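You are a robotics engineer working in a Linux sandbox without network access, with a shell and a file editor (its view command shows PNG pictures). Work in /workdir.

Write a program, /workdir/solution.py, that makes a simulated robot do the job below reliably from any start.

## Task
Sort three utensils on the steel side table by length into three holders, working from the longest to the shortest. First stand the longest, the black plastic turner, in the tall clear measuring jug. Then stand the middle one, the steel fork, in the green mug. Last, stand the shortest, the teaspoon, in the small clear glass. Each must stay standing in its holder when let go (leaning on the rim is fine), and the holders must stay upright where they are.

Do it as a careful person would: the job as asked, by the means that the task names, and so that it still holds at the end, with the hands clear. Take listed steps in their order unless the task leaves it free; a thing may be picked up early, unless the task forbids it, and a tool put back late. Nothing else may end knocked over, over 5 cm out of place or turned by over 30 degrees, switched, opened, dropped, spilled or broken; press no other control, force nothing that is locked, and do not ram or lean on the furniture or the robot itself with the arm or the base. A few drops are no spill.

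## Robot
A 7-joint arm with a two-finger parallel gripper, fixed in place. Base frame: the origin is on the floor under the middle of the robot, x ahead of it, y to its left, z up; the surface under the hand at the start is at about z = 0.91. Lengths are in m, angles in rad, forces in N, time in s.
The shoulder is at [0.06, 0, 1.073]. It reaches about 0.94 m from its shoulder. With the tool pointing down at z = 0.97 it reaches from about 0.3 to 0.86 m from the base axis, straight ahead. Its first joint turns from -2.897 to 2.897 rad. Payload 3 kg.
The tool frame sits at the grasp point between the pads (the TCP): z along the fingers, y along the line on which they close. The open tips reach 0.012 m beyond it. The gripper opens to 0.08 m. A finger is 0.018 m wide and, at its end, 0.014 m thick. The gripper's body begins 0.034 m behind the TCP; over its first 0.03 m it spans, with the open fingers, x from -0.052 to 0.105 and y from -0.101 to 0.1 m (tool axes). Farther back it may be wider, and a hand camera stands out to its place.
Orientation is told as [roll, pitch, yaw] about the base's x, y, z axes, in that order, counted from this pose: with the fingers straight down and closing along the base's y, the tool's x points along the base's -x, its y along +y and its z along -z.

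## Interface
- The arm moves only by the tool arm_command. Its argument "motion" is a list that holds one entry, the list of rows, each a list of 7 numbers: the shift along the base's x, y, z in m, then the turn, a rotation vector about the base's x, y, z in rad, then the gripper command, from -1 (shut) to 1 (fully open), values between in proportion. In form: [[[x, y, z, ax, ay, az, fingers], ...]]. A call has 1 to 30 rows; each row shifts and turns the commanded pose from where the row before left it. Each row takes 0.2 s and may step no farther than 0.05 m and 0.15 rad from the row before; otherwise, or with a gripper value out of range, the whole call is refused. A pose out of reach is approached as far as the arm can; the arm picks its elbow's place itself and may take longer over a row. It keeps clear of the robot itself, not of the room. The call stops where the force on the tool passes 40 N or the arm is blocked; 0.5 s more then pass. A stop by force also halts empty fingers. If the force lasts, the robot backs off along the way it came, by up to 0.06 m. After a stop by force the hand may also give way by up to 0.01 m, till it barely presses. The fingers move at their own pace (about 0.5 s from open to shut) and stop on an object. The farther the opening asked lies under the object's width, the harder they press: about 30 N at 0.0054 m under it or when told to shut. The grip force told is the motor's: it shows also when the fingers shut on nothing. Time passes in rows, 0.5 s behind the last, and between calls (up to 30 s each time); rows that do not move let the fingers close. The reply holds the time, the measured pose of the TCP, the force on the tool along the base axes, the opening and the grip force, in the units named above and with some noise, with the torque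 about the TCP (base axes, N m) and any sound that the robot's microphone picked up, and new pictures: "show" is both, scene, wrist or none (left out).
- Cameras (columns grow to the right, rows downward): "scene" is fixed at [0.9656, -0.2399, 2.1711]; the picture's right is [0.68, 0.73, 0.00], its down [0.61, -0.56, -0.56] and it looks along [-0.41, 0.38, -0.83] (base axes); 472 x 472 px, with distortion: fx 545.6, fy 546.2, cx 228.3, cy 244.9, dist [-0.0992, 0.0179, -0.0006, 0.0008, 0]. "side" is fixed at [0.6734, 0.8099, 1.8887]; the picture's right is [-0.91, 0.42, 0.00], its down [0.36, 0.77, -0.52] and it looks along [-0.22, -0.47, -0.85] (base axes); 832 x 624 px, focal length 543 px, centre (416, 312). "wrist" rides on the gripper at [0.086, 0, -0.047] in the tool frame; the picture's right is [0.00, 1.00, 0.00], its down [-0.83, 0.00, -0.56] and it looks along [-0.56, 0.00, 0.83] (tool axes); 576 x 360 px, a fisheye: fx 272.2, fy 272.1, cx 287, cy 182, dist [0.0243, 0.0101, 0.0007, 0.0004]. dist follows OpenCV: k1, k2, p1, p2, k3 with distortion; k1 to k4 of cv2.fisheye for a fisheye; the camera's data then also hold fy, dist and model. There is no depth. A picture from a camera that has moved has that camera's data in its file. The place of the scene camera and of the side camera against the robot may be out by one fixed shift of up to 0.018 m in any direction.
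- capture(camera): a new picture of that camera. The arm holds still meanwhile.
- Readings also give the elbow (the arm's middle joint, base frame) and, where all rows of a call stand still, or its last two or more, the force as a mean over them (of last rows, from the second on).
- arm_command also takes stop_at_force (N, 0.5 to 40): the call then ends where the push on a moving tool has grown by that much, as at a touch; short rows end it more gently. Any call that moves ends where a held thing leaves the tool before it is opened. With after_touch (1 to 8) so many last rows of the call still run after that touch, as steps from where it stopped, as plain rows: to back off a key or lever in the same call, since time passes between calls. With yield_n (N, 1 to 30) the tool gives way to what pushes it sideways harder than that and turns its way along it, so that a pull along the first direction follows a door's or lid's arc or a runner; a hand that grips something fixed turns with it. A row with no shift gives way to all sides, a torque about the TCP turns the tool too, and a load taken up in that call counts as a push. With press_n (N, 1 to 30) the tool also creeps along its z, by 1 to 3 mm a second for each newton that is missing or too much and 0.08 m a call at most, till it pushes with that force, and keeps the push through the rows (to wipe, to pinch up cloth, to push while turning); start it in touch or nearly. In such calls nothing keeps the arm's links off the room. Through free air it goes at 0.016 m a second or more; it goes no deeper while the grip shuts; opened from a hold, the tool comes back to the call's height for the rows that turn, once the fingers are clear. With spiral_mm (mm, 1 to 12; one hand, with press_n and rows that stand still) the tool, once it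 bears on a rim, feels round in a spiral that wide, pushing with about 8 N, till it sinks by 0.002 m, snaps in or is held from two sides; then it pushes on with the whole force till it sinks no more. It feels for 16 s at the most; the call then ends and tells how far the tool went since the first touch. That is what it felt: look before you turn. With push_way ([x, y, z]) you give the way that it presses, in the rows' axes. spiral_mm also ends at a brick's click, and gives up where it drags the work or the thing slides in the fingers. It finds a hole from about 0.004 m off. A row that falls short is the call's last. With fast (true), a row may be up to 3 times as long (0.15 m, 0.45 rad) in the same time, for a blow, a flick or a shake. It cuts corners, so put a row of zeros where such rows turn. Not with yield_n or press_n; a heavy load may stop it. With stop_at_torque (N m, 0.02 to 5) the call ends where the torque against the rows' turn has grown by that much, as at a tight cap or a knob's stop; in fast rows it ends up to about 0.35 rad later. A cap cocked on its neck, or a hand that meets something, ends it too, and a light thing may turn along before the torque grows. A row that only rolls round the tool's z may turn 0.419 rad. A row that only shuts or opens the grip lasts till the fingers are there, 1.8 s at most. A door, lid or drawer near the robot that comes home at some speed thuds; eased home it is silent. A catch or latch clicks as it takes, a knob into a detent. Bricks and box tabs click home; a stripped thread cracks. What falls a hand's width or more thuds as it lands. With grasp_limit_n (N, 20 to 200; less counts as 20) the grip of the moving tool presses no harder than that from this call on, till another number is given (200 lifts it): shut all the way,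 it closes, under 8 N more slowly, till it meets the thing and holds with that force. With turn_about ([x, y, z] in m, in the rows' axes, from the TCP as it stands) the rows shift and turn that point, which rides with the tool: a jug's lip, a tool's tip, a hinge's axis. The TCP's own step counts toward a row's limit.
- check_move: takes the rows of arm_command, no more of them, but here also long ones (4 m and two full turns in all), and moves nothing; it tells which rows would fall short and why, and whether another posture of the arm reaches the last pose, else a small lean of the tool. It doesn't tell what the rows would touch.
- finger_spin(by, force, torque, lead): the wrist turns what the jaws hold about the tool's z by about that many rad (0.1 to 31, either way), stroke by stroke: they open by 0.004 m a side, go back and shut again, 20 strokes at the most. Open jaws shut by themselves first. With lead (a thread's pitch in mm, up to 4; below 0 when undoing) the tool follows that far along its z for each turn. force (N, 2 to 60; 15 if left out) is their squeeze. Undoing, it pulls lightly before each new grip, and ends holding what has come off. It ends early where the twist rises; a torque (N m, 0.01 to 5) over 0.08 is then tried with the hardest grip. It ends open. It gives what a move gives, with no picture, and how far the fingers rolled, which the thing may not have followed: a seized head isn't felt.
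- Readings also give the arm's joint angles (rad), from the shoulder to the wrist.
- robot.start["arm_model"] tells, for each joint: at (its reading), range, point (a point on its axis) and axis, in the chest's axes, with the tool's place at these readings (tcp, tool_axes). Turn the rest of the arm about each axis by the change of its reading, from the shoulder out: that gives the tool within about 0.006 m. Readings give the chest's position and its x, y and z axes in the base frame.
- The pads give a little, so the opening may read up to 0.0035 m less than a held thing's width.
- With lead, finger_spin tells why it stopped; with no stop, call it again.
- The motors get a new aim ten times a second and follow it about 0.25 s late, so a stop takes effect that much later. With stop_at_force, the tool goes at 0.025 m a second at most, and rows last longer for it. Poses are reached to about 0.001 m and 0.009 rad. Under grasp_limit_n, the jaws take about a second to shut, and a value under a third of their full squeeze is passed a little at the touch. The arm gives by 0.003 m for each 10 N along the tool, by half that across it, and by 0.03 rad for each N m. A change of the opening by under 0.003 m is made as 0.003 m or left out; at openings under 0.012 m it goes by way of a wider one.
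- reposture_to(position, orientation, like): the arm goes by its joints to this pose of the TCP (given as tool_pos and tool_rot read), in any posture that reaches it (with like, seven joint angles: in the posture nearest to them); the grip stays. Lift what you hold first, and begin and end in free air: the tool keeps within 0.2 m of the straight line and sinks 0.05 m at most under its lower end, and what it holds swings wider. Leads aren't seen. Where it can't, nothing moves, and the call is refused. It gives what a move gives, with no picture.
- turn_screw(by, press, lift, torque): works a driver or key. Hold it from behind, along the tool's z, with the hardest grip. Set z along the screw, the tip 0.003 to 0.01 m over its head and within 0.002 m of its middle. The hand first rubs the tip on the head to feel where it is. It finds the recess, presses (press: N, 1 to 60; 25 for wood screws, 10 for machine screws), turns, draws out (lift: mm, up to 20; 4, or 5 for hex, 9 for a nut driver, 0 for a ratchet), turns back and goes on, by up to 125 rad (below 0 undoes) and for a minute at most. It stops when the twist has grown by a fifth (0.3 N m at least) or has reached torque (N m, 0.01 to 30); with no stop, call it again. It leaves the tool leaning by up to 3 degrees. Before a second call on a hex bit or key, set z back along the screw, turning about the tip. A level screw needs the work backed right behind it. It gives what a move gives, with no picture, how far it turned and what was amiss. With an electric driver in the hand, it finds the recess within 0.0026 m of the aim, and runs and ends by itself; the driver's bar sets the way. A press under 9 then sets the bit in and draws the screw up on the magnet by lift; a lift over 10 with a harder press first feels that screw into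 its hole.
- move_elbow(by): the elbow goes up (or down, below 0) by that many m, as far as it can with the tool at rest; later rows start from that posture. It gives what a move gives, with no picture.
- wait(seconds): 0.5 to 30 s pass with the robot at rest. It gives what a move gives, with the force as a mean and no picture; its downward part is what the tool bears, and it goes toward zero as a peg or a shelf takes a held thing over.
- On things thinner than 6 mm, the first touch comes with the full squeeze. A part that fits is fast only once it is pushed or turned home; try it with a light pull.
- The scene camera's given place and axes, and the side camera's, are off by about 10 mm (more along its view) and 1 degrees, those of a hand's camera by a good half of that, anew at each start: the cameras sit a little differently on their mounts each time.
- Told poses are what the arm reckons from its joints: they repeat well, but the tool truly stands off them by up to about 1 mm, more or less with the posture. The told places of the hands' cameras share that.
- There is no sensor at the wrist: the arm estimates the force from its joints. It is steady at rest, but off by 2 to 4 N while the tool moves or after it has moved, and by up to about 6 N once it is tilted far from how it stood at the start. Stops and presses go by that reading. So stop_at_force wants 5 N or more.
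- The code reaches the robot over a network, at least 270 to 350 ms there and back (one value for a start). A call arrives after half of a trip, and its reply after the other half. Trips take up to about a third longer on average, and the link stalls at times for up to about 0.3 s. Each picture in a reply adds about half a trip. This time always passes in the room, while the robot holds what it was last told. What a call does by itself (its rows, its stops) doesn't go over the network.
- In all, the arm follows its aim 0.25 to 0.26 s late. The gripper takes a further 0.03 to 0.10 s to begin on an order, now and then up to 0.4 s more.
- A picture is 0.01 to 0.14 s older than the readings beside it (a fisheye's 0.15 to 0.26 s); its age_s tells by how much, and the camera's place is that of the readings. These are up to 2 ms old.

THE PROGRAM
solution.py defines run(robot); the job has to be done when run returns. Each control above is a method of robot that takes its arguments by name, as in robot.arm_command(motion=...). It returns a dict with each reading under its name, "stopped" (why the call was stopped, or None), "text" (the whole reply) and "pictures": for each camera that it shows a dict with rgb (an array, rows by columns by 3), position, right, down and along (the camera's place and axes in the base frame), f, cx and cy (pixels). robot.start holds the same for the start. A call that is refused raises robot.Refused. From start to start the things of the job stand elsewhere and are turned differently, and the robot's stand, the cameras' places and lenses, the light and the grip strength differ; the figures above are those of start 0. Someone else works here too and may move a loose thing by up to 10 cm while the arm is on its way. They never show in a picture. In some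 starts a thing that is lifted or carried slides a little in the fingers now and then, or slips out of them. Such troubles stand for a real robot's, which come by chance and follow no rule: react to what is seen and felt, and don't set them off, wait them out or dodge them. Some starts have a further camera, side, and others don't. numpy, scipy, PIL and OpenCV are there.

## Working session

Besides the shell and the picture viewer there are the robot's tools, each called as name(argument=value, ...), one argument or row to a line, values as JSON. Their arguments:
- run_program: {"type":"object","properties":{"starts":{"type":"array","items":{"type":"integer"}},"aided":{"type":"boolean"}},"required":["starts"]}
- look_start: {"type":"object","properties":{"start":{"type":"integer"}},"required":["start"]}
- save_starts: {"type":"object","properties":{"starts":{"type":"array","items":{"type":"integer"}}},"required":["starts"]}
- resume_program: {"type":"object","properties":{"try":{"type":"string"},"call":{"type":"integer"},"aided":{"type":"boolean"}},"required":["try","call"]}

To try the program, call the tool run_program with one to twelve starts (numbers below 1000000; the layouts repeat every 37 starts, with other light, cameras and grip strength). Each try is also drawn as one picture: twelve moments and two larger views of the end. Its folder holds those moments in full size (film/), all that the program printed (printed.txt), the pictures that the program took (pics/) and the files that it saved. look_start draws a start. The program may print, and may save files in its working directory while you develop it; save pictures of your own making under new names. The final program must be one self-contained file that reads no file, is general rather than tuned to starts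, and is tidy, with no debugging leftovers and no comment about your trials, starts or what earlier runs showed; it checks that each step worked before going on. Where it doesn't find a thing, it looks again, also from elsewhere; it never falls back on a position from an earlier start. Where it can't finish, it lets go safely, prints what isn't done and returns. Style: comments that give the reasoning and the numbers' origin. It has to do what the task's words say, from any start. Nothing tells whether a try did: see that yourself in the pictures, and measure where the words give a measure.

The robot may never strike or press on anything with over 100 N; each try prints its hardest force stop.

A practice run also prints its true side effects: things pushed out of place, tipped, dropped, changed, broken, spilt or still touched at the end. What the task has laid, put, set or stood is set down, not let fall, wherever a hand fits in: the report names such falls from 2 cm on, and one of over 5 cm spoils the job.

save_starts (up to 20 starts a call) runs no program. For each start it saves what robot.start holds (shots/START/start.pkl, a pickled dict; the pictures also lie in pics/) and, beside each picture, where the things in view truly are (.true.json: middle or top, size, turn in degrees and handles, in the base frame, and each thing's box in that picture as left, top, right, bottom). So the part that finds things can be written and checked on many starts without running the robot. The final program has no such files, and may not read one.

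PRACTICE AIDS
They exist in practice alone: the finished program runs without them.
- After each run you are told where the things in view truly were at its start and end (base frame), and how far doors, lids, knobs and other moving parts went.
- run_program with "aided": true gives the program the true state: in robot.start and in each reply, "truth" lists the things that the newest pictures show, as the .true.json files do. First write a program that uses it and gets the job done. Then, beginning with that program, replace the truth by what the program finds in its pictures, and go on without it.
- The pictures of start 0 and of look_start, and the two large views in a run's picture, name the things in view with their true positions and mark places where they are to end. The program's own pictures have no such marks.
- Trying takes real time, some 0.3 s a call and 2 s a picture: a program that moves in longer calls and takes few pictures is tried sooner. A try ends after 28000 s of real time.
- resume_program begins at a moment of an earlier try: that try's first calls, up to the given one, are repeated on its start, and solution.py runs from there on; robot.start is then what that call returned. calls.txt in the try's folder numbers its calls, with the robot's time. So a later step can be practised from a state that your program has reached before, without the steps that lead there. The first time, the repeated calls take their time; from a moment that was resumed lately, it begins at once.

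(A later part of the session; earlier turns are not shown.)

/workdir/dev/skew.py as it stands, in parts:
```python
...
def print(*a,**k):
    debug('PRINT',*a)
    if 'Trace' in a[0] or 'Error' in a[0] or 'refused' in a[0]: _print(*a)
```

View /workdir/dev/ends.png

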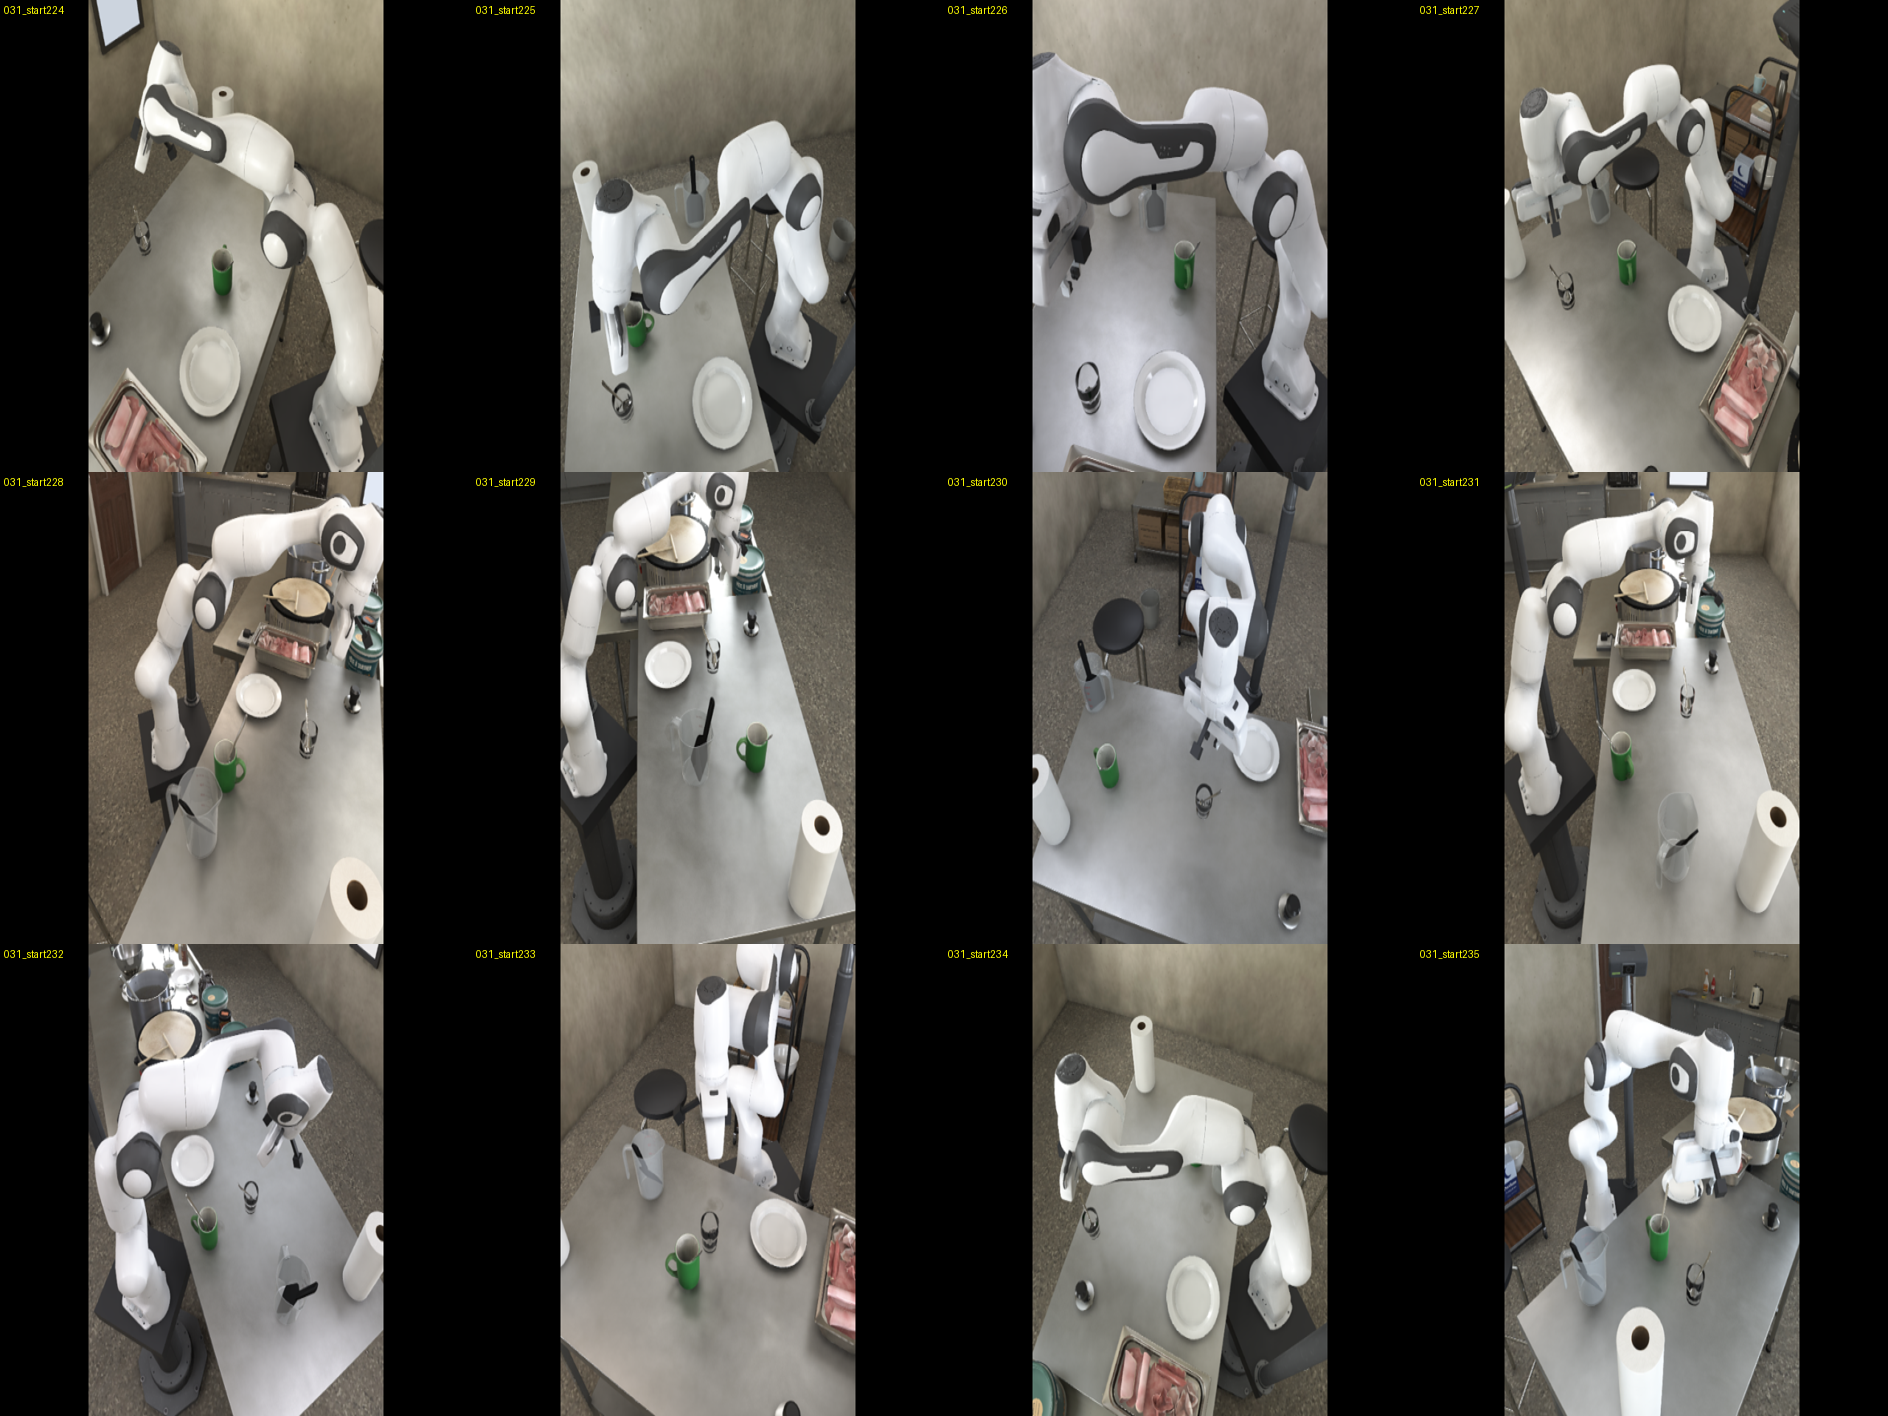

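```bash
cd /workdir; cat runs/031_start228/calls.txt | awk '{printf "%s:%s:%s  ", $1,$2,substr($4,1,3)} END{print ""}' | fold -w 200; ls runs/031_start228/pics | tr '\n' ' ' | fold -w 200; ls runs/031_start228/film
```

```text
1:2.2:rep  2:3.4:rep  3:3.8:cap  4:6.6:rep  5:8.0:rep  6:8.4:cap  7:10.8:rep  8:12.3:rep  9:12.6:cap  10:15.1:rep  11:16.6:rep  12:16.9:cap  13:19.2:rep  14:21.6:rep  15:22.0:cap  16:40.4:rep  17:41.8
:rep  18:43.9:rep  19:45.5:rep  20:47.0:rep  21:47.3:cap  22:49.8:rep  23:51.7:rep  24:53.5:rep  25:54.7:rep  26:55.1:cap  27:57.4:rep  28:59.4:rep  29:61.3:rep  30:62.6:rep  31:62.9:cap  32:84.9:rep 
 33:86.8:rep  34:87.2:cap  35:99.2:rep  36:100.8:rep  37:101.2:cap  38:112.0:rep  39:112.4:cap  40:118.7:rep  41:120.7:rep  42:122.1:rep  43:122.5:cap  44:125.3:rep  45:126.9:rep  46:127.3:cap  47:129
.9:rep  48:131.9:rep  49:132.3:cap  50:134.9:rep  51:137.5:rep  52:137.8:cap  53:146.3:rep  54:148.4:rep  55:149.7:rep  56:151.0:rep  57:151.3:cap  58:161.4:rep  59:162.8:rep  60:163.2:cap  61:171.5:a
rm  62:173.7:rep  63:175.6:rep  64:177.2:rep  65:177.6:cap  66:179.8:arm  67:180.2:cap  68:183.8:arm  69:185.2:arm  70:187.1:arm  71:191.1:rep  72:192.3:rep  73:193.6:rep  74:195.0:rep  75:196.2:rep  
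76:197.3:rep  77:199.8:arm  78:202.3:arm  79:203.7:arm  80:205.3:arm  81:207.2:arm  82:209.5:rep  83:211.4:rep  84:213.3:rep  85:214.9:rep  86:215.2:cap  87:217.3:arm  88:217.7:cap  89:220.5:arm  90:2
22.1:rep  91:222.4:cap  92:224.5:arm  93:224.9:cap  94:228.8:arm  95:230.2:arm  96:231.8:arm  97:233.8:rep  98:235.2:rep  99:236.6:rep  100:238.0:rep  101:239.7:rep  102:241.0:rep  103:242.9:rep  104:
244.2:rep  105:245.4:rep  106:245.7:cap  107:251.4:rep  108:252.8:rep  109:254.1:rep  110:255.3:rep  111:256.5:rep  112:257.8:rep  113:259.1:rep  114:261.6:arm  115:264.8:arm  116:266.2:arm  117:268.6
:arm  118:270.9:arm  119:272.7:rep  120:273.1:cap  121:275.6:arm  122:275.9:cap  123:279.7:arm  124:281.1:arm  125:282.6:arm  126:284.1:arm  127:285.6:arm  128:288.0:rep  129:289.2:rep  130:289.5:cap 
 131:292.1:rep  132:292.4:cap  133:295.3:rep  134:295.7:cap  135:298.8:arm  136:300.9:rep  137:302.1:rep  138:302.4:cap  139:304.6:arm  140:305.0:cap  141:308.6:arm  142:310.0:arm  143:311.7:arm  144:
314.1:rep  145:315.5:rep  146:317.1:rep  147:318.8:rep  148:320.2:rep  149:321.4:rep  150:321.7:cap  151:324.4:rep  152:325.6:rep  153:326.9:rep  154:328.1:rep  155:329.3:rep  156:330.5:rep  157:331.7
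:rep  158:332.9:rep  159:333.9:rep  160:334.2:cap  161:341.9:arm  162:342.2:cap  163:349.4:arm  164:349.7:cap  165:351.3:arm  166:353.0:arm  167:355.4:rep  168:356.5:rep  169:356.9:cap  170:359.5:rep 
 171:361.3:rep  172:361.6:cap  173:364.8:arm  174:367.0:rep  175:368.9:rep  176:370.2:rep  177:370.5:cap  178:373.2:arm  179:373.5:cap  180:377.1:arm  181:378.6:arm  182:380.4:arm  183:383.1:rep  184:
384.5:arm  185:385.9:arm  186:388.3:rep  187:389.6:rep  188:389.9:cap  189:391.7:arm  190:393.9:rep  191:394.2:cap  192:396.9:rep  193:397.3:cap  194:400.2:rep  195:400.5:cap  196:404.2:rep  197:406.1
:rep  198:408.1:rep  199:409.2:rep  200:409.6:cap  201:412.2:rep  202:412.6:cap  203:416.4:rep  204:416.7:cap  205:421.3:arm  206:423.4:rep  207:425.4:rep  208:427.2:rep  209:429.1:rep  210:430.6:rep 
 211:431.0:cap  212:433.6:arm  213:433.9:cap  214:437.8:arm  215:438.9:arm  216:440.5:arm  217:441.9:arm  218:443.4:arm  219:445.9:rep  220:447.8:rep  221:448.1:cap  222:450.8:rep  223:451.2:cap  224:
454.6:rep  225:454.9:cap  226:459.8:arm  227:461.8:rep  228:463.1:rep  229:463.4:cap  230:465.6:arm  231:465.9:cap  232:469.8:arm  233:471.2:arm  234:472.9:arm  235:475.8:rep  236:477.2:rep  237:478.5
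:rep  238:480.0:rep  239:480.3:cap  240:484.6:rep  241:486.0:rep  242:487.4:rep  243:488.5:rep  244:488.9:cap  245:495.3:arm  246:495.7:cap  247:501.3:arm  248:501.7:cap  249:503.4:arm  250:505.2:arm 
 251:507.2:rep  252:508.7:rep  253:510.1:rep  254:510.5:cap  255:513.5:rep  256:514.8:rep  257:515.3:cap  258:519.1:arm  259:521.2:rep  260:523.1:rep  261:525.0:rep  262:525.4:cap  263:527.5:arm  264:
527.9:cap  265:531.7:arm  266:533.1:arm  267:534.8:arm  268:538.0:rep  269:540.0:rep  270:541.3:rep  271:541.6:cap  272:545.0:rep  273:546.3:rep  274:547.4:rep  275:547.8:cap  276:553.5:arm  277:553.8
:cap  278:558.6:arm  279:559.0:cap  280:560.7:arm  281:562.4:arm  282:564.6:rep  283:565.7:rep  284:566.1:cap  285:568.8:rep  286:570.1:rep  287:570.4:cap  288:573.6:arm  
000_scene.json 000_scene.png 000_side.json 000_side.png 000_wrist.json 000_wrist.png 003_wrist.json 003_wrist.png 007_wrist.json 007_wrist.png 011_wrist.json 011_wrist.png 014_wrist.json 014_wrist.png
 018_wrist.json 018_wrist.png 026_wrist.json 026_wrist.png 032_wrist.json 032_wrist.png 039_wrist.json 039_wrist.png 043_wrist.json 043_wrist.png 047_wrist.json 047_wrist.png 050_wrist.json 050_wrist.
png 055_wrist.json 055_wrist.png 059_wrist.json 059_wrist.png 063_wrist.json 063_wrist.png 066_wrist.json 066_wrist.png 072_wrist.json 072_wrist.png 076_wrist.json 076_wrist.png 082_wrist.json 082_wri
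st.png 084_wrist.json 084_wrist.png 106_wrist.json 106_wrist.png 109_wrist.json 109_wrist.png 112_wrist.json 112_wrist.png 114_wrist.json 114_wrist.png 129_wrist.json 129_wrist.png 145_wrist.json 145_
wrist.png 147_wrist.json 147_wrist.png 156_wrist.json 156_wrist.png 158_wrist.json 158_wrist.png 160_wrist.json 160_wrist.png 165_wrist.json 165_wrist.png 167_wrist.json 167_wrist.png 178_wrist.json 1
78_wrist.png 189_wrist.json 189_wrist.png 191_wrist.json 191_wrist.png 193_wrist.json 193_wrist.png 199_wrist.json 199_wrist.png 202_wrist.json 202_wrist.png 207_wrist.json 207_wrist.png 210_wrist.jso
n 210_wrist.png 219_wrist.json 219_wrist.png 223_wrist.json 223_wrist.png 225_wrist.json 225_wrist.png 227_wrist.json 227_wrist.png 232_wrist.json 232_wrist.png 234_wrist.json 234_wrist.png 237_wrist.
json 237_wrist.png 244_wrist.json 244_wrist.png 246_wrist.json 246_wrist.png 255_wrist.json 255_wrist.png 257_wrist.json 257_wrist.png 259_wrist.json 259_wrist.png 264_wrist.json 264_wrist.png 266_wri
st.json 266_wrist.png 274_wrist.json 274_wrist.png 280_wrist.json 280_wrist.png 282_wrist.json 282_wrist.png 284_wrist.json 284_wrist.png 290_wrist.json 290_wrist.png 294_wrist.json 294_wrist.png 299_
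wrist.json 299_wrist.png 301_wrist.json 301_wrist.png 308_wrist.json 308_wrist.png 313_wrist.json 313_wrist.png 315_wrist.json 315_wrist.png 317_wrist.json 317_wrist.png 322_wrist.json 322_wrist.png 3
25_wrist.json 325_wrist.png 00_0s.png
01_40s.png
02_57s.png
03_112s.png
04_132s.png
05_184s.png
06_217s.png
07_271s.png
08_317s.png
09_394s.png
10_463s.png
11_574s.png
```

```bash
cd /workdir; grep -n "def \|^class " solution.py | cut -c1-140
```

```text
27:class Trouble(Exception):
31:class NoWay(Trouble):
35:class Askew(Trouble):
41:def pose(shift=(0, 0, 0), turn=(0, 0, 0)):
50:def about(axis, angle):
55:def combinations(*choices):
60:def apply(poses, points):
65:def turn_between(start, end):
70:def heading(angle):
75:def bearing(vector):
79:def norm(vectors):
83:def unit(vectors):
98:def table_of(text):
103:def strokes(points):
108:def arc(radius, height, start=-np.pi, end=np.pi, count=36):
112:def footed(points):
117:class Handle:
120:    def __init__(self, line):
124:    def outline(self, eye):
129:class Round:
137:    def __init__(self, name, rings, wall=None, inside="", handle=None, spout=0):
147:    def outline(self, eye):
159:    def blocks(self, place):
166:class Dish(Round):
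169:    def blocks(self, place):
175:class Tray:
178:    def __init__(self, name, length, width, top):
185:    def outline(self, eye):
188:    def blocks(self, place):
196:class Utensil:
205:    def __init__(self, name, heights, halves, thickness, holds, fetches, leans, slits=(), keel=()):
225:    def outline(self, eye):
228:    def patches(self):
243:    def point(self, along):
246:    def gripped(self, held):
250:    def balls(self, place):
254:    def far_end(self, held):
257:    def swept(self, held):
262:    def blocks(self, place):
266:    def leaning_in(self, holder):
276:    def at_rest(self, face_down):
313:def apart(shape, one, others):
318:def row_of_balls(start, end, count, radius):
336:def finger_balls(opening):
342:class Arm:
345:    def __init__(self, start):
355:    def forward(self, joints):
368:    def solve(self, goals, joints, settle=0):
390:    def bend(self, joints, points):
401:    def seeds(self, goals):
408:    def overreach(self, tools):
416:    def strain(self, joints):
426:    def clearance(self, joints, obstacles, opening, load):
445:def gaps(points, obstacles):
457:def hand_clearance(tools, obstacles, opening, load):
470:class Plan:
478:def plan_moves(arm, joints_now, moves, costs, obstacles, opening, load=NO_LOAD, most=60):
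484:    def crowding(gap):
515:class Body:
518:    def __init__(self, robot):
524:    def note(self, reply):
529:    def gripping(self):
533:    def rows(self, rows, **options):
537:    def grip(self, opening):
541:    def slide(self, goal, step=0.02, ease=1, **options):
547:    def feel(self, goal):
551:    def check(self, goal):
560:    def go(self, goal, **options):
564:    def room(self, postures, obstacles):
567:    def can_slide(self, goal, obstacles):
573:    def route(self, joints, obstacles, risk):
604:    def travel(self, goal, joints, obstacles, risk):
634:def edge_field(rgb):
651:def glint_field(rgb, size):
663:def layers(values):
668:def sample(image, pixels):
676:class View:
679:    def __init__(self, picture, tool, width, correction):
689:    def correct(self, correction):
702:    def blank(self, points):
710:    def without(self, places, border=None):
722:    def project(self, points, camera=None):
732:    def edges(self, blur):
741:    def pixels_per_metre(self, point):
744:    def outline(self, shape, place):
747:    def trace(self, shape, places):
754:    def overlap(self, shape, places, slack):
760:    def snap(self, shape, place, slack=0.0008):
768:    def spread_out(self, grid):
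776:    def edges_on(self, grid):
783:    def glints_on(self, grid):
788:def agreement(shape, place, views):
794:def fit(shape, guess, spread, views, frame=None, rounds=9):
821:def correlate(spectrum, points, weights):
828:def edge_scores(shape, views, grid, slack):
846:def glint_level(glints, seen, unseen=0.25):
851:def glint_scores(shape, views, grid):
861:def grid_between(low, high):
867:class Top:
872:    def __init__(self, inside, views, corners):
878:        def strip(angle, width):
895:    def inland(self, points):
899:    def way_in(self, point, margin):
905:def candidates(shape, views, corners, count, slack=0):
922:def contrast(shape, place, views):
932:def calibrate(places, views, correction, doubt):
949:    def misses(unknowns):
968:def evidence(share, length):
973:def likeness(shape, place, views):
982:def on_table(shape, doubt):
987:def around(place, distance=0.13):
992:class Eyes:
995:    def __init__(self, body):
1005:    def view_of(self, reply):
1008:    def look(self):
1011:    def views_for(self, shape, views):
1022:    def anchor(self, views):
1032:    def find_top(self, views):
1036:    def calibrate(self, views, *doubts):
1044:    def turn_handle(self, shape, views):
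1053:    def merit(self, shape, place, views):
1062:    def matches(self, shape, views, corners, count):
1068:    def overlaps(self, shape, place):
1073:    def search(self, shape, views, corners, count=8):
1089:    def follow(self, shape, view):
1109:    def confirm(self, shape, view):
1122:    def tell_apart(self):
1124:        def merits():
1135:    def gone(self, holder, view):
1145:    def in_hand(self, shape, held, view):
1154:        def tried(swing, spread):
1157:        def score(place):
1168:    def stands(self, shape, views):
1175:        def total(shares, lengths):
1205:def either_way(angles):
1209:def direct_cost(shape, along, tilt):
1214:def grips(shape, lying, along, tilt, roll=0, skew=0, flip=0, rise=0):
1236:def lifts(tools, drawn_back=0):
1242:def trails(tools, far_end):
1255:def standing_tool(shape, held, lean):
1272:def level_shift(before, after):
1283:class Job:
1284:    def __init__(self, robot):
1295:    def obstacles(self, but=None):
1303:    def risk(self, points):
1308:    def plans(self, moves, costs, but=None, opening=0.03, load=NO_LOAD, most=60):
1311:    def arrive(self, plan):
1314:    def hold(self, shape=None, held=None, dangling=False):
1320:    def flat_width(self):
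1324:    def on_edge(self):
1330:    def look(self, holders=PAIRS.values()):
1341:    def look_at(self, target, distances, slopes, headings=ALL_ROUND, then=None):
1366:    def sweep(self, bearings, radius=0.5):
1373:    def look_across(self):
1380:    def survey(self):
1403:    def find(self, shape):
1434:    def seen_standing(self, shape):
1447:    def seek(self, shape):
1464:    def plan_grips(self, shape, lying, *choices, extra=lambda *options: 0, most=60):
1473:    def direct_grips(self, shape, lying):
1481:    def plan_pick(self, shape):
1488:        def detour(along, tilt, *_):
1501:    def pick(self, shape):
1532:    def lay_aside(self):
1571:    def let_go(self):
1581:    def plan_stand(self, shape, held):
1596:    def check_hold(self, view):
1603:    def stand(self, plan):
1639:    def step(self):
1655:    def next_utensil(self):
1658:    def rise(self, height):
1662:    def back_off(self, trouble):
1676:    def sort(self):
1689:    def withdraw(self):
1702:def run(robot):
```

```bash
cd /workdir; sed -n 1,40p solution.py; echo ...; sed -n 512,632p solution.py; echo ...; sed -n 1495,1711p solution.py
```

```text
"""Stand the turner in the jug, the fork in the mug and the teaspoon in the glass.

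A survey with the hand's camera finds every thing by matching its outline, and the same
outlines correct the cameras' mounts.  Each utensil is taken by its handle with the hand
leaning 35 degrees, so that a quarter turn hangs it head down with the hand still above the
holder's rim.  Head down keeps its weight inside the holder.  Where that grip is out of reach
or hemmed in, the utensil is first laid on a free spot of the table.

Poses are 4 x 4 matrices in the base frame; lengths are in m and angles in rad.
"""
import contextlib
import copy
import itertools
from dataclasses import dataclass

import cv2
import numpy as np
from scipy import fft
from scipy.optimize import least_squares
from scipy.spatial.transform import Rotation

TABLE = 0.91  # height of the table top, from the robot's description
UP = np.array([0.0, 0.0, 1.0])
DEG = np.pi / 180


class Trouble(Exception):
    """A step did not work; the message tells what was seen or felt."""


class NoWay(Trouble):
    """The arm has not moved, because no route to its goal is clear."""


class Askew(Trouble):
    """The utensil is still held, but may have swung down to any angle."""


# ---------------------------------------------------------------- poses

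...
HAND_DOWN = about("y", np.pi)  # the tool at roll, pitch and yaw 0


class Body:
    """Moves the robot and keeps its newest readings."""

    def __init__(self, robot):
        self.robot, self.arm = robot, Arm(robot.start)
        self.opening = robot.start["grip_width"]  # as last asked
        self.load, self.load_width = NO_LOAD, 0   # balls over what is held, and the opening that it took
        self.note(robot.start)

    def note(self, reply):
        self.joints, self.width = np.array(reply["joint angles"]), reply["grip_width"]
        self.tool = pose(reply["tool_pos"], Rotation.from_euler("xyz", reply["tool_rot"]).as_rotvec()) @ HAND_DOWN
        self.stopped = reply["stopped"]

    def gripping(self):
        # Empty fingers close to 0, and the thinnest handle is 1.3 mm thick even on its edge.
        return self.opening == 0 and self.width > 0.0006

    def rows(self, rows, **options):
        fingers = self.opening / 0.04 - 1
        self.note(self.robot.arm_command(motion=[[[*map(float, row), fingers] for row in rows]], **options))

    def grip(self, opening):
        self.opening = opening
        self.rows(np.zeros((2, 6)))

    def slide(self, goal, step=0.02, ease=1, **options):
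        """Goes straight to a pose, or till something stops the tool; with `ease` 2 it slows down evenly."""
        shift, turn = goal[:3, 3] - self.tool[:3, 3], turn_between(self.tool, goal)
        count = int(np.clip(ease * max(norm(shift) / step, norm(turn) / 0.1) + 1, 1, 30))
        self.rows(np.outer(-np.diff(np.linspace(1, 0, count + 1) ** ease), np.hstack([shift, turn])), **options)

    def feel(self, goal):
        """Goes to a pose, slowest where a touch is due, and stops at 7 N: just over the reading's own error."""
        self.slide(goal, step=0.005, ease=2, stop_at_force=7)

    def check(self, goal):
        if len(self.load) and not self.gripping():
            raise Trouble("the utensil slipped out of the fingers")
        # Each handle is under half as thick as it is wide, and a small slide along it changes little.
        if self.width < 0.6 * self.load_width:
            raise Askew("the utensil has rolled in the fingers")
        if self.stopped or norm(goal[:3, 3] - self.tool[:3, 3]) > 0.005:
            raise Trouble(self.stopped or "the arm fell short of its goal")

    def go(self, goal, **options):
        self.slide(goal, **options)
        self.check(goal)

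    def room(self, postures, obstacles):
        return self.arm.clearance(postures, obstacles, self.opening, self.load)

    def can_slide(self, goal, obstacles):
        """Whether a shift to this pose is in easy reach and, once it has begun, leaves 15 mm of room."""
        joints, miss = self.arm.solve(np.linspace(self.tool, goal, 5)[1:], np.tile(self.joints, (4, 1)))
        return (miss.max() < 0.002 and np.isfinite(self.arm.strain(joints)).all()
                and self.room(joints, obstacles).min() > 0.015)

    def route(self, joints, obstacles, risk):
        """Postures that lead to this one, as low and as straight as the room allows.

        The joints give the hand's turn on the way, and the TCP is held to a line that may rise
        and bow.  A load is led where `risk` tells that it would land best if it slipped.
        """
        ends = np.array([self.joints, joints])
        start, end = self.arm.forward(ends)[0][:, :3, 3]
        rise, bow = combinations((0, 0.03, 0.06, 0.1, 0.15, 0.2, 0.27), (0, -0.06, 0.06, -0.14, 0.14))[..., None, None]
        share = np.linspace(0, 1, 33)[:, None]
        across = np.clip((share - rise / 2) / (1 - rise), 0, 1)  # a high way starts and ends straight up
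        hump = np.minimum(1, 4 * np.minimum(share, 1 - share))
        points = (start + across * (end - start) + rise * hump * UP
                  + bow * np.sin(np.pi * across) * heading(bearing(end - start) + np.pi / 2))
        radial = (points - self.arm.shoulder) * [1, 1, 0]
        points += hump * unit(radial) * np.clip(0.33 - norm(radial), 0, None)[..., None]  # round the column
        routes = self.arm.bend((ends[0] + across * (ends[1] - ends[0])).reshape(-1, 7), points.reshape(-1, 3))
        gap = self.room(routes, obstacles).reshape(len(points), -1)
        tools = self.arm.forward(routes)[0].reshape(len(points), -1, 4, 4)
        # Ask for 30 mm of room, but near either end for little more than it has itself.
        need = (gap[0, [0, -1]] - 0.003 + 0.12 * norm(tools[..., None, :3, 3] - [start, end])).min(-1)
        lack = np.clip(np.minimum(need, 0.03) - gap, 0, None).max(1)
        lengths = norm(np.diff(tools[..., :3, 3], axis=1))
        if len(self.load):
            lengths *= 1 + 2 * risk(apply(tools[:, 1:], self.load[:, :3].mean(0)[None])[..., 0, :])
        cost = 60 * lack + lengths.sum(1)
        best = cost.argmin()
        if lack[best] > 0.015:
            raise NoWay("there is no clear way for the arm")
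        return routes.reshape(len(points), -1, 7)[best]

    def travel(self, goal, joints, obstacles, risk):
        """Follows a route in hops so short that the joints' straight way stays within 8 mm of it."""
        route, at = self.route(joints, obstacles, risk), 0
        tools = self.arm.forward(route)[0]
        tools[-1] = goal
        # A load is checked every 70 mm: if it swings down, it then goes 40 mm at most past the route's room.
        stride = 0.07 if len(self.load) else np.inf
        while at < len(route) - 1:
            to = at + 1
            while (to < len(route) - 1 and np.abs(route[to + 1] - route[at]).max() < 0.7
                   and norm((tools[to + 1] - tools[at])[:3, 3]) < stride):
                cut = self.arm.forward(np.linspace(route[at], route[to + 1], to + 2 - at))[0]
                if norm(cut[:, :3, 3] - tools[at:to + 2, :3, 3]).max() > 0.008:
                    break
                to += 1
            angles = Rotation.from_matrix((tools[to] @ HAND_DOWN)[:3, :3]).as_euler("xyz")
            try:
                self.note(self.robot.reposture_to(position=tools[to, :3, 3].tolist(),
                                                  orientation=angles.tolist(), like=route[to].tolist()))
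            except self.robot.Refused:
                self.slide(tools[to])  # a hop is short enough to be made by rows as well
            self.check(tools[to])
            at = to


# ---------------------------------------------------------------- pictures

CELL = 0.004  # of the grids on which things are searched for: under the thinnest handle's width

...
                                       (0, 1), rises, extra=detour, most=most)[:1]
            options.sort(key=lambda option: option[0].cost)
            if options and options[0][0].cost < enough:
                return options[0]
        raise Trouble(f"no grip reaches the {shape.name}")

    def pick(self, shape):
        planned = self.places[shape]
        plan, opening = self.plan_pick(shape)
        self.misses.append(np.linalg.inv(planned) @ plan.tools[0])
        self.body.grip(opening)
        self.arrive(plan)
        # Look from 80 mm and again from 25 mm up, since the utensil may be moved as the hand comes.
        for share in (0.3, 0):
            if not self.eyes.follow(shape, self.look()):
                raise Trouble(f"the {shape.name} is not where it was")
            grip, _, above = level_shift(planned, self.places[shape]) @ plan.tools
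            if apart(shape, planned, self.places[shape]) > 0.012:
                return  # the plan's clearances no longer hold, so a new one is due
            if share:
                self.body.go(pose(share * (above - grip)[:3, 3]) @ grip)
        self.body.feel(grip)
        if self.body.tool[2, 3] > grip[2, 3] + 0.004:
            raise Trouble(f"the fingers met something over the {shape.name}")
        self.body.grip(0)
        if not self.body.gripping():
            raise Trouble(f"the fingers shut beside the {shape.name}")
        self.misses.clear()
        # The pads centre the handle between them and turn it their way.
        held = np.linalg.inv(self.body.tool) @ self.places[shape]
        way = held[:3, 0]
        held = pose(turn=np.cross(way, unit(way * [1, 0, 1]))) @ held
        self.hold(shape, pose(apply(held, shape.gripped(held)[None])[0] * [0, -1, 0]) @ held)
        # Should it slip, it lands up to 50 mm aside; so from near the table's edge it is lifted inland.
        inland = pose(self.eyes.top.way_in(self.places[shape][:3, 3], 0.13)) @ above
        self.body.go(inland if self.body.can_slide(inland, self.obstacles()) else above)

    def lay_aside(self):
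        """Lays the utensil on a free spot of the table where a direct grip reaches it."""
        shape = self.in_hand
        rest = shape.at_rest(face_down=self.held[2, 2] > 0)
        radius, angle, turn = combinations(np.arange(0.36, 0.75, 0.04), np.arange(-90, 91, 5) * DEG,
                                           np.arange(-100, 101, 20) * DEG)
        middles = self.body.arm.shoulder * [1, 1, 0] + radius[:, None] * heading(angle)
        spots = pose(middles) @ about("z", angle + turn) @ rest
        # The spot keeps 80 mm from the table's edge, against a slip, and a finger's room from other things.
        spots = spots[self.eyes.top.inland(apply(spots, shape.corners)).min(1) > 0.08]
        spots = spots[gaps(apply(spots, shape.edges[::3]), self.obstacles()).min(1) > 0.02]
        lays = spots @ np.linalg.inv(self.held)
        lays = trails(lays, shape.far_end(self.held)) if self.dangling else lifts(lays)
        costs = (2 * norm(spots[:, :3, 3] - self.body.tool[:3, 3]) + 0.5 * self.risk(spots[:, :3, 3])
                 + 0.2 * norm(turn_between(self.body.tool, lays[:, 0])) + self.body.arm.overreach(lays).max(1))
        costs += np.where(hand_clearance(lays[:, 0], self.obstacles(), 0.03, NO_LOAD) > 0.012, 0, np.inf)
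        options = combinations(shape.holds, DIRECT_TILTS)
        tools, _, grip_costs = grips(shape, rest, *options)
        regrip = np.linalg.inv(rest) @ tools[np.argmin(grip_costs + direct_cost(shape, *options))]
        regrips = self.plans(lifts(spots @ regrip), costs, most=120)
        plans = regrips and self.plans(lays[[plan.index for plan in regrips]],
                                       np.array([plan.cost for plan in regrips]), load=self.body.load)
        if not plans:
            raise Trouble(f"there is no free spot for the {shape.name}")
        down, *way_down, _ = plans[0].tools
        self.arrive(plans[0])
        for tool in reversed(way_down):
            self.body.go(tool, stop_at_force=15)  # enough to swing it between the pads
        self.body.feel(down)
        if not self.body.gripping():
            raise Trouble(f"the {shape.name} slipped out of the fingers")
        if self.dangling or self.on_edge():
            self.lost.add(shape)  # it may tip over to either side
        spot = down @ self.held
        self.let_go()
        self.places[shape] = spot
        self.laid.append(shape)
        self.body.go(pose(0.08 * UP) @ down)

    def let_go(self):
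        """Opens by 8 mm a side, which frees the handle and keeps the fingers off things nearby."""
        width = self.body.width
        if self.in_hand:
            self.places[self.in_hand], width = self.body.tool @ self.held, max(width, self.flat_width())
        self.hold()
        self.body.grip(min(width + 0.016, 0.08))

    # -------------------------------- standing

    def plan_stand(self, shape, held):
        """The hand may come from any side; it starts with the head 20 mm over the rim."""
        holder = PAIRS[shape]
        if held[0, 0] < 0.5 or np.linalg.inv(held)[0, 3] > shape.holds[-1] + 0.012:
            return None
        sides = np.arange(0, 360, 15) * DEG
        rises = np.outer([0, 0.5, 1], (holder.top - holder.inside[1, 0] + 0.02) * UP)
        for lean in shape.leans:
            tools = about("z", sides) @ standing_tool(shape, held, lean)
            moves = pose(self.places[holder][:3, 3] + rises) @ tools[:, None]
            plans = self.plans(moves, np.zeros(len(sides)), shape)
            if plans and plans[0].cost < 4:
                break
        return plans[0] if plans else None

    def check_hold(self, view):
        """Measures how the utensil now sits in the fingers, and tells how far it has slid."""
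        shape, before = self.in_hand, self.held
        self.hold(shape, self.eyes.in_hand(shape, before, view))
        self.places[shape] = view.tool @ self.held
        return apart(shape, before, self.held)

    def stand(self, plan):
        shape, holder = self.in_hand, PAIRS[self.in_hand]
        # From over the holder the camera does not see it, so it is checked on the way there.
        for view in self.look_at(self.places[holder][:3, 3] + holder.top / 2 * UP, [0.22, 0.29], [40, 55],
                                 np.arange(0, 360, 20), then=plan.tools[-1]):
            self.check_hold(view)
            if not self.eyes.follow(holder, view):
                raise Trouble(f"the {holder.name} is not where it was")
        for _ in range(3):
            plan = self.plan_stand(shape, self.held)
            if not plan:
                return
            self.arrive(plan)
            if self.check_hold(self.look()) < 0.004:
                break
        down, halfway, above = plan.tools
        try:
            # The last aim is 1 mm too deep; a harder push would swing the utensil in the fingers.
            for goal, short in ((halfway, 0.005), (pose(-0.001 * UP) @ down, 0.015)):
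                self.body.feel(goal)
                if not self.body.gripping():
                    raise Trouble(f"the {shape.name} slipped out of the fingers")
                if self.body.tool[2, 3] > goal[2, 3] + short:
                    raise Trouble(f"the {shape.name} met something over the {holder.name}'s floor")
                self.look([holder])  # from so close, it hides the others
        except Trouble:
            if self.body.gripping():
                self.body.slide(above)
            raise
        self.let_go()
        self.lost.add(shape)
        # Up and back along the fingers is away from the handle, which leans the other way.
        self.body.go(pose(0.07 * unit(UP - down[:3, 2])) @ self.body.tool)

    # -------------------------------- the steps in turn

    def step(self):
        """Does the next thing that is due for the longest utensil that does not stand yet."""
        shape = self.in_hand or self.next_utensil()
        if not self.overview:
            self.survey()
        elif self.dangling:
            self.lay_aside()
        elif self.lost:
            self.seek(next(thing for thing in (*PAIRS.values(), *PAIRS) if thing in self.lost))
        elif not self.in_hand:
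            self.pick(shape)
        elif shape is self.next_utensil() and not self.on_edge() and (plan := self.plan_stand(shape, self.held)):
            self.stand(plan)
        else:
            self.lay_aside()

    def next_utensil(self):
        return next((shape for shape in PAIRS if shape not in self.done), None)

    def rise(self, height):
        """Goes straight up till the TCP is that high over the table."""
        self.body.slide(pose(max(0, TABLE + height - self.body.tool[2, 3]) * UP) @ self.body.tool)

    def back_off(self, trouble):
        """After trouble: gets clear, and doubts the place of the thing that was next to be reached."""
        shape = self.in_hand or self.next_utensil()
        if not self.body.gripping():
            self.let_go()
            self.lost.add(shape)
        elif self.dangling or isinstance(trouble, Askew):
            self.hold(shape, self.held, dangling=True)
            self.rise(JUG.top + 1.2 * norm(shape.far_end(self.held)))  # it may hang into the tallest holder
        else:
            self.lost.add(PAIRS[shape])
        if self.body.room(self.body.joints[None], self.obstacles())[0] < 0.04:
            self.body.slide(pose(0.05 * unit(UP - self.body.tool[:3, 2])) @ self.body.tool)

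    def sort(self):
        """Steps on till all three are seen standing, or till more tries seem useless."""
        troubles = 0
        for _ in range(90):  # with every utensil laid aside once, the job is 19 steps; a mishap adds about 4
            try:
                self.step()
            except Trouble as trouble:
                print(f"Trouble: {trouble}.")
                troubles += 1
                self.back_off(trouble)
            if not self.next_utensil() or troubles == 16:
                return

    def withdraw(self):
        """Puts down what is still held, and lifts the hand clear of everything."""
        try:
            if self.body.gripping():
                self.lost.clear()
                self.lay_aside()
        except Trouble:
            # With no free spot, it is set down on whatever lies under it.
            self.body.feel(pose((TABLE - self.body.tool[2, 3]) * UP) @ self.body.tool)
            self.let_go()
        self.rise(0.3)


def run(robot):
    job = Job(robot)
    try:
        job.sort()
    except Exception as error:  # whatever went wrong, the hand must still let go and get clear
        print(f"Stopped by {error!r}")
    job.withdraw()
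    for shape, holder in PAIRS.items():
        print(f"The {shape.name} stands in the {holder.name}." if shape in job.done
              else f"Not done: the {shape.name} was not seen standing in the {holder.name}.")
```

```bash
cd /workdir; cat > solution.py <<'EOF'
def run(robot):
    print(robot.start["text"])
    print(robot.start["stopped"])
EOF
```

```text
(no output)
```

resume_program(
  try="031_start228",
  call=215,
)

```text
start 228: the program ran to its end; ended at 439 s after 0 calls; force stops 1, the hardest at 40 N; side effects: none; picture: runs/032_start228/film.png
truly, at the start (base frame, m): black turner middle [0.186, 0.358, 0.932], turned -85.0 degrees; measuring jug middle [0.51, 0.01, 0.982], turned -122.0 degrees; fork middle [0.625, 0.297, 0.921], turned -37.0 degrees; tea mug middle [0.418, 0.164, 0.957], turned 50.0 degrees; teaspoon middle [0.522, 0.53, 0.917], turned -77.0 degrees; small glass middle [0.458, 0.409, 0.95], turned -61.0 degrees
truly, at the end (base frame, m): black turner middle [0.533, 0.004, 1.009], turned -49.0 degrees; measuring jug middle [0.51, 0.01, 0.982], turned -122.0 degrees; fork middle [0.577, 0.353, 0.921], turned -24.0 degrees; tea mug middle [0.418, 0.164, 0.957], turned 50.0 degrees; teaspoon middle [0.522, 0.53, 0.917], turned -77.0 degrees; small glass middle [0.44, 0.482, 0.95], turned -61.0 degrees; kitchen roll middle [0.881, 0.25, 1.025], turned 135.0 degrees; white dish middle [0.172, 0.407, 0.921], turned 135.0 degrees
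clock: 438.9
tool_pos: [0.5539, 0.3629, 0.925]
tool_rot: [-0.003, 0.309, 2.726]
ft_force: [2.1, 2.6, 0.6]
mean force: [0.1, 1.74, 2.39]
moment: [0.0, 0.24, -0.15]
grip_width: 0.0081
finger_force: 28.1
joint angles: [0.653, 0.328, 0.021, 2.07, -0.473, 0.648, -1.688]
elbow: [0.2021, 0.1109, 1.346]
joints allow a turn about the tool's z of: [4.712, -2.094]
chest position: [0.0, -0.0, 1.0731]
chest axes: [[1.0, 0.0, 0.0], [0.0, 1.0, 0.0], [0.0, 0.0, 1.0]]
stops so far: 1, the hardest at 40 N
stopped in row 1: the force on the tool passed its limit at 40 N (the readings are from after the stop); the commanded pose is now the measured one
stopped in row 1: the force on the tool passed its limit at 40 N (the readings are from after the stop); the commanded pose is now the measured one
```

```bash
cd /workdir; cp dev/final_031.py solution.py; cmp solution.py runs/031_start228/solution.py && echo restored
```

```text
restored
```

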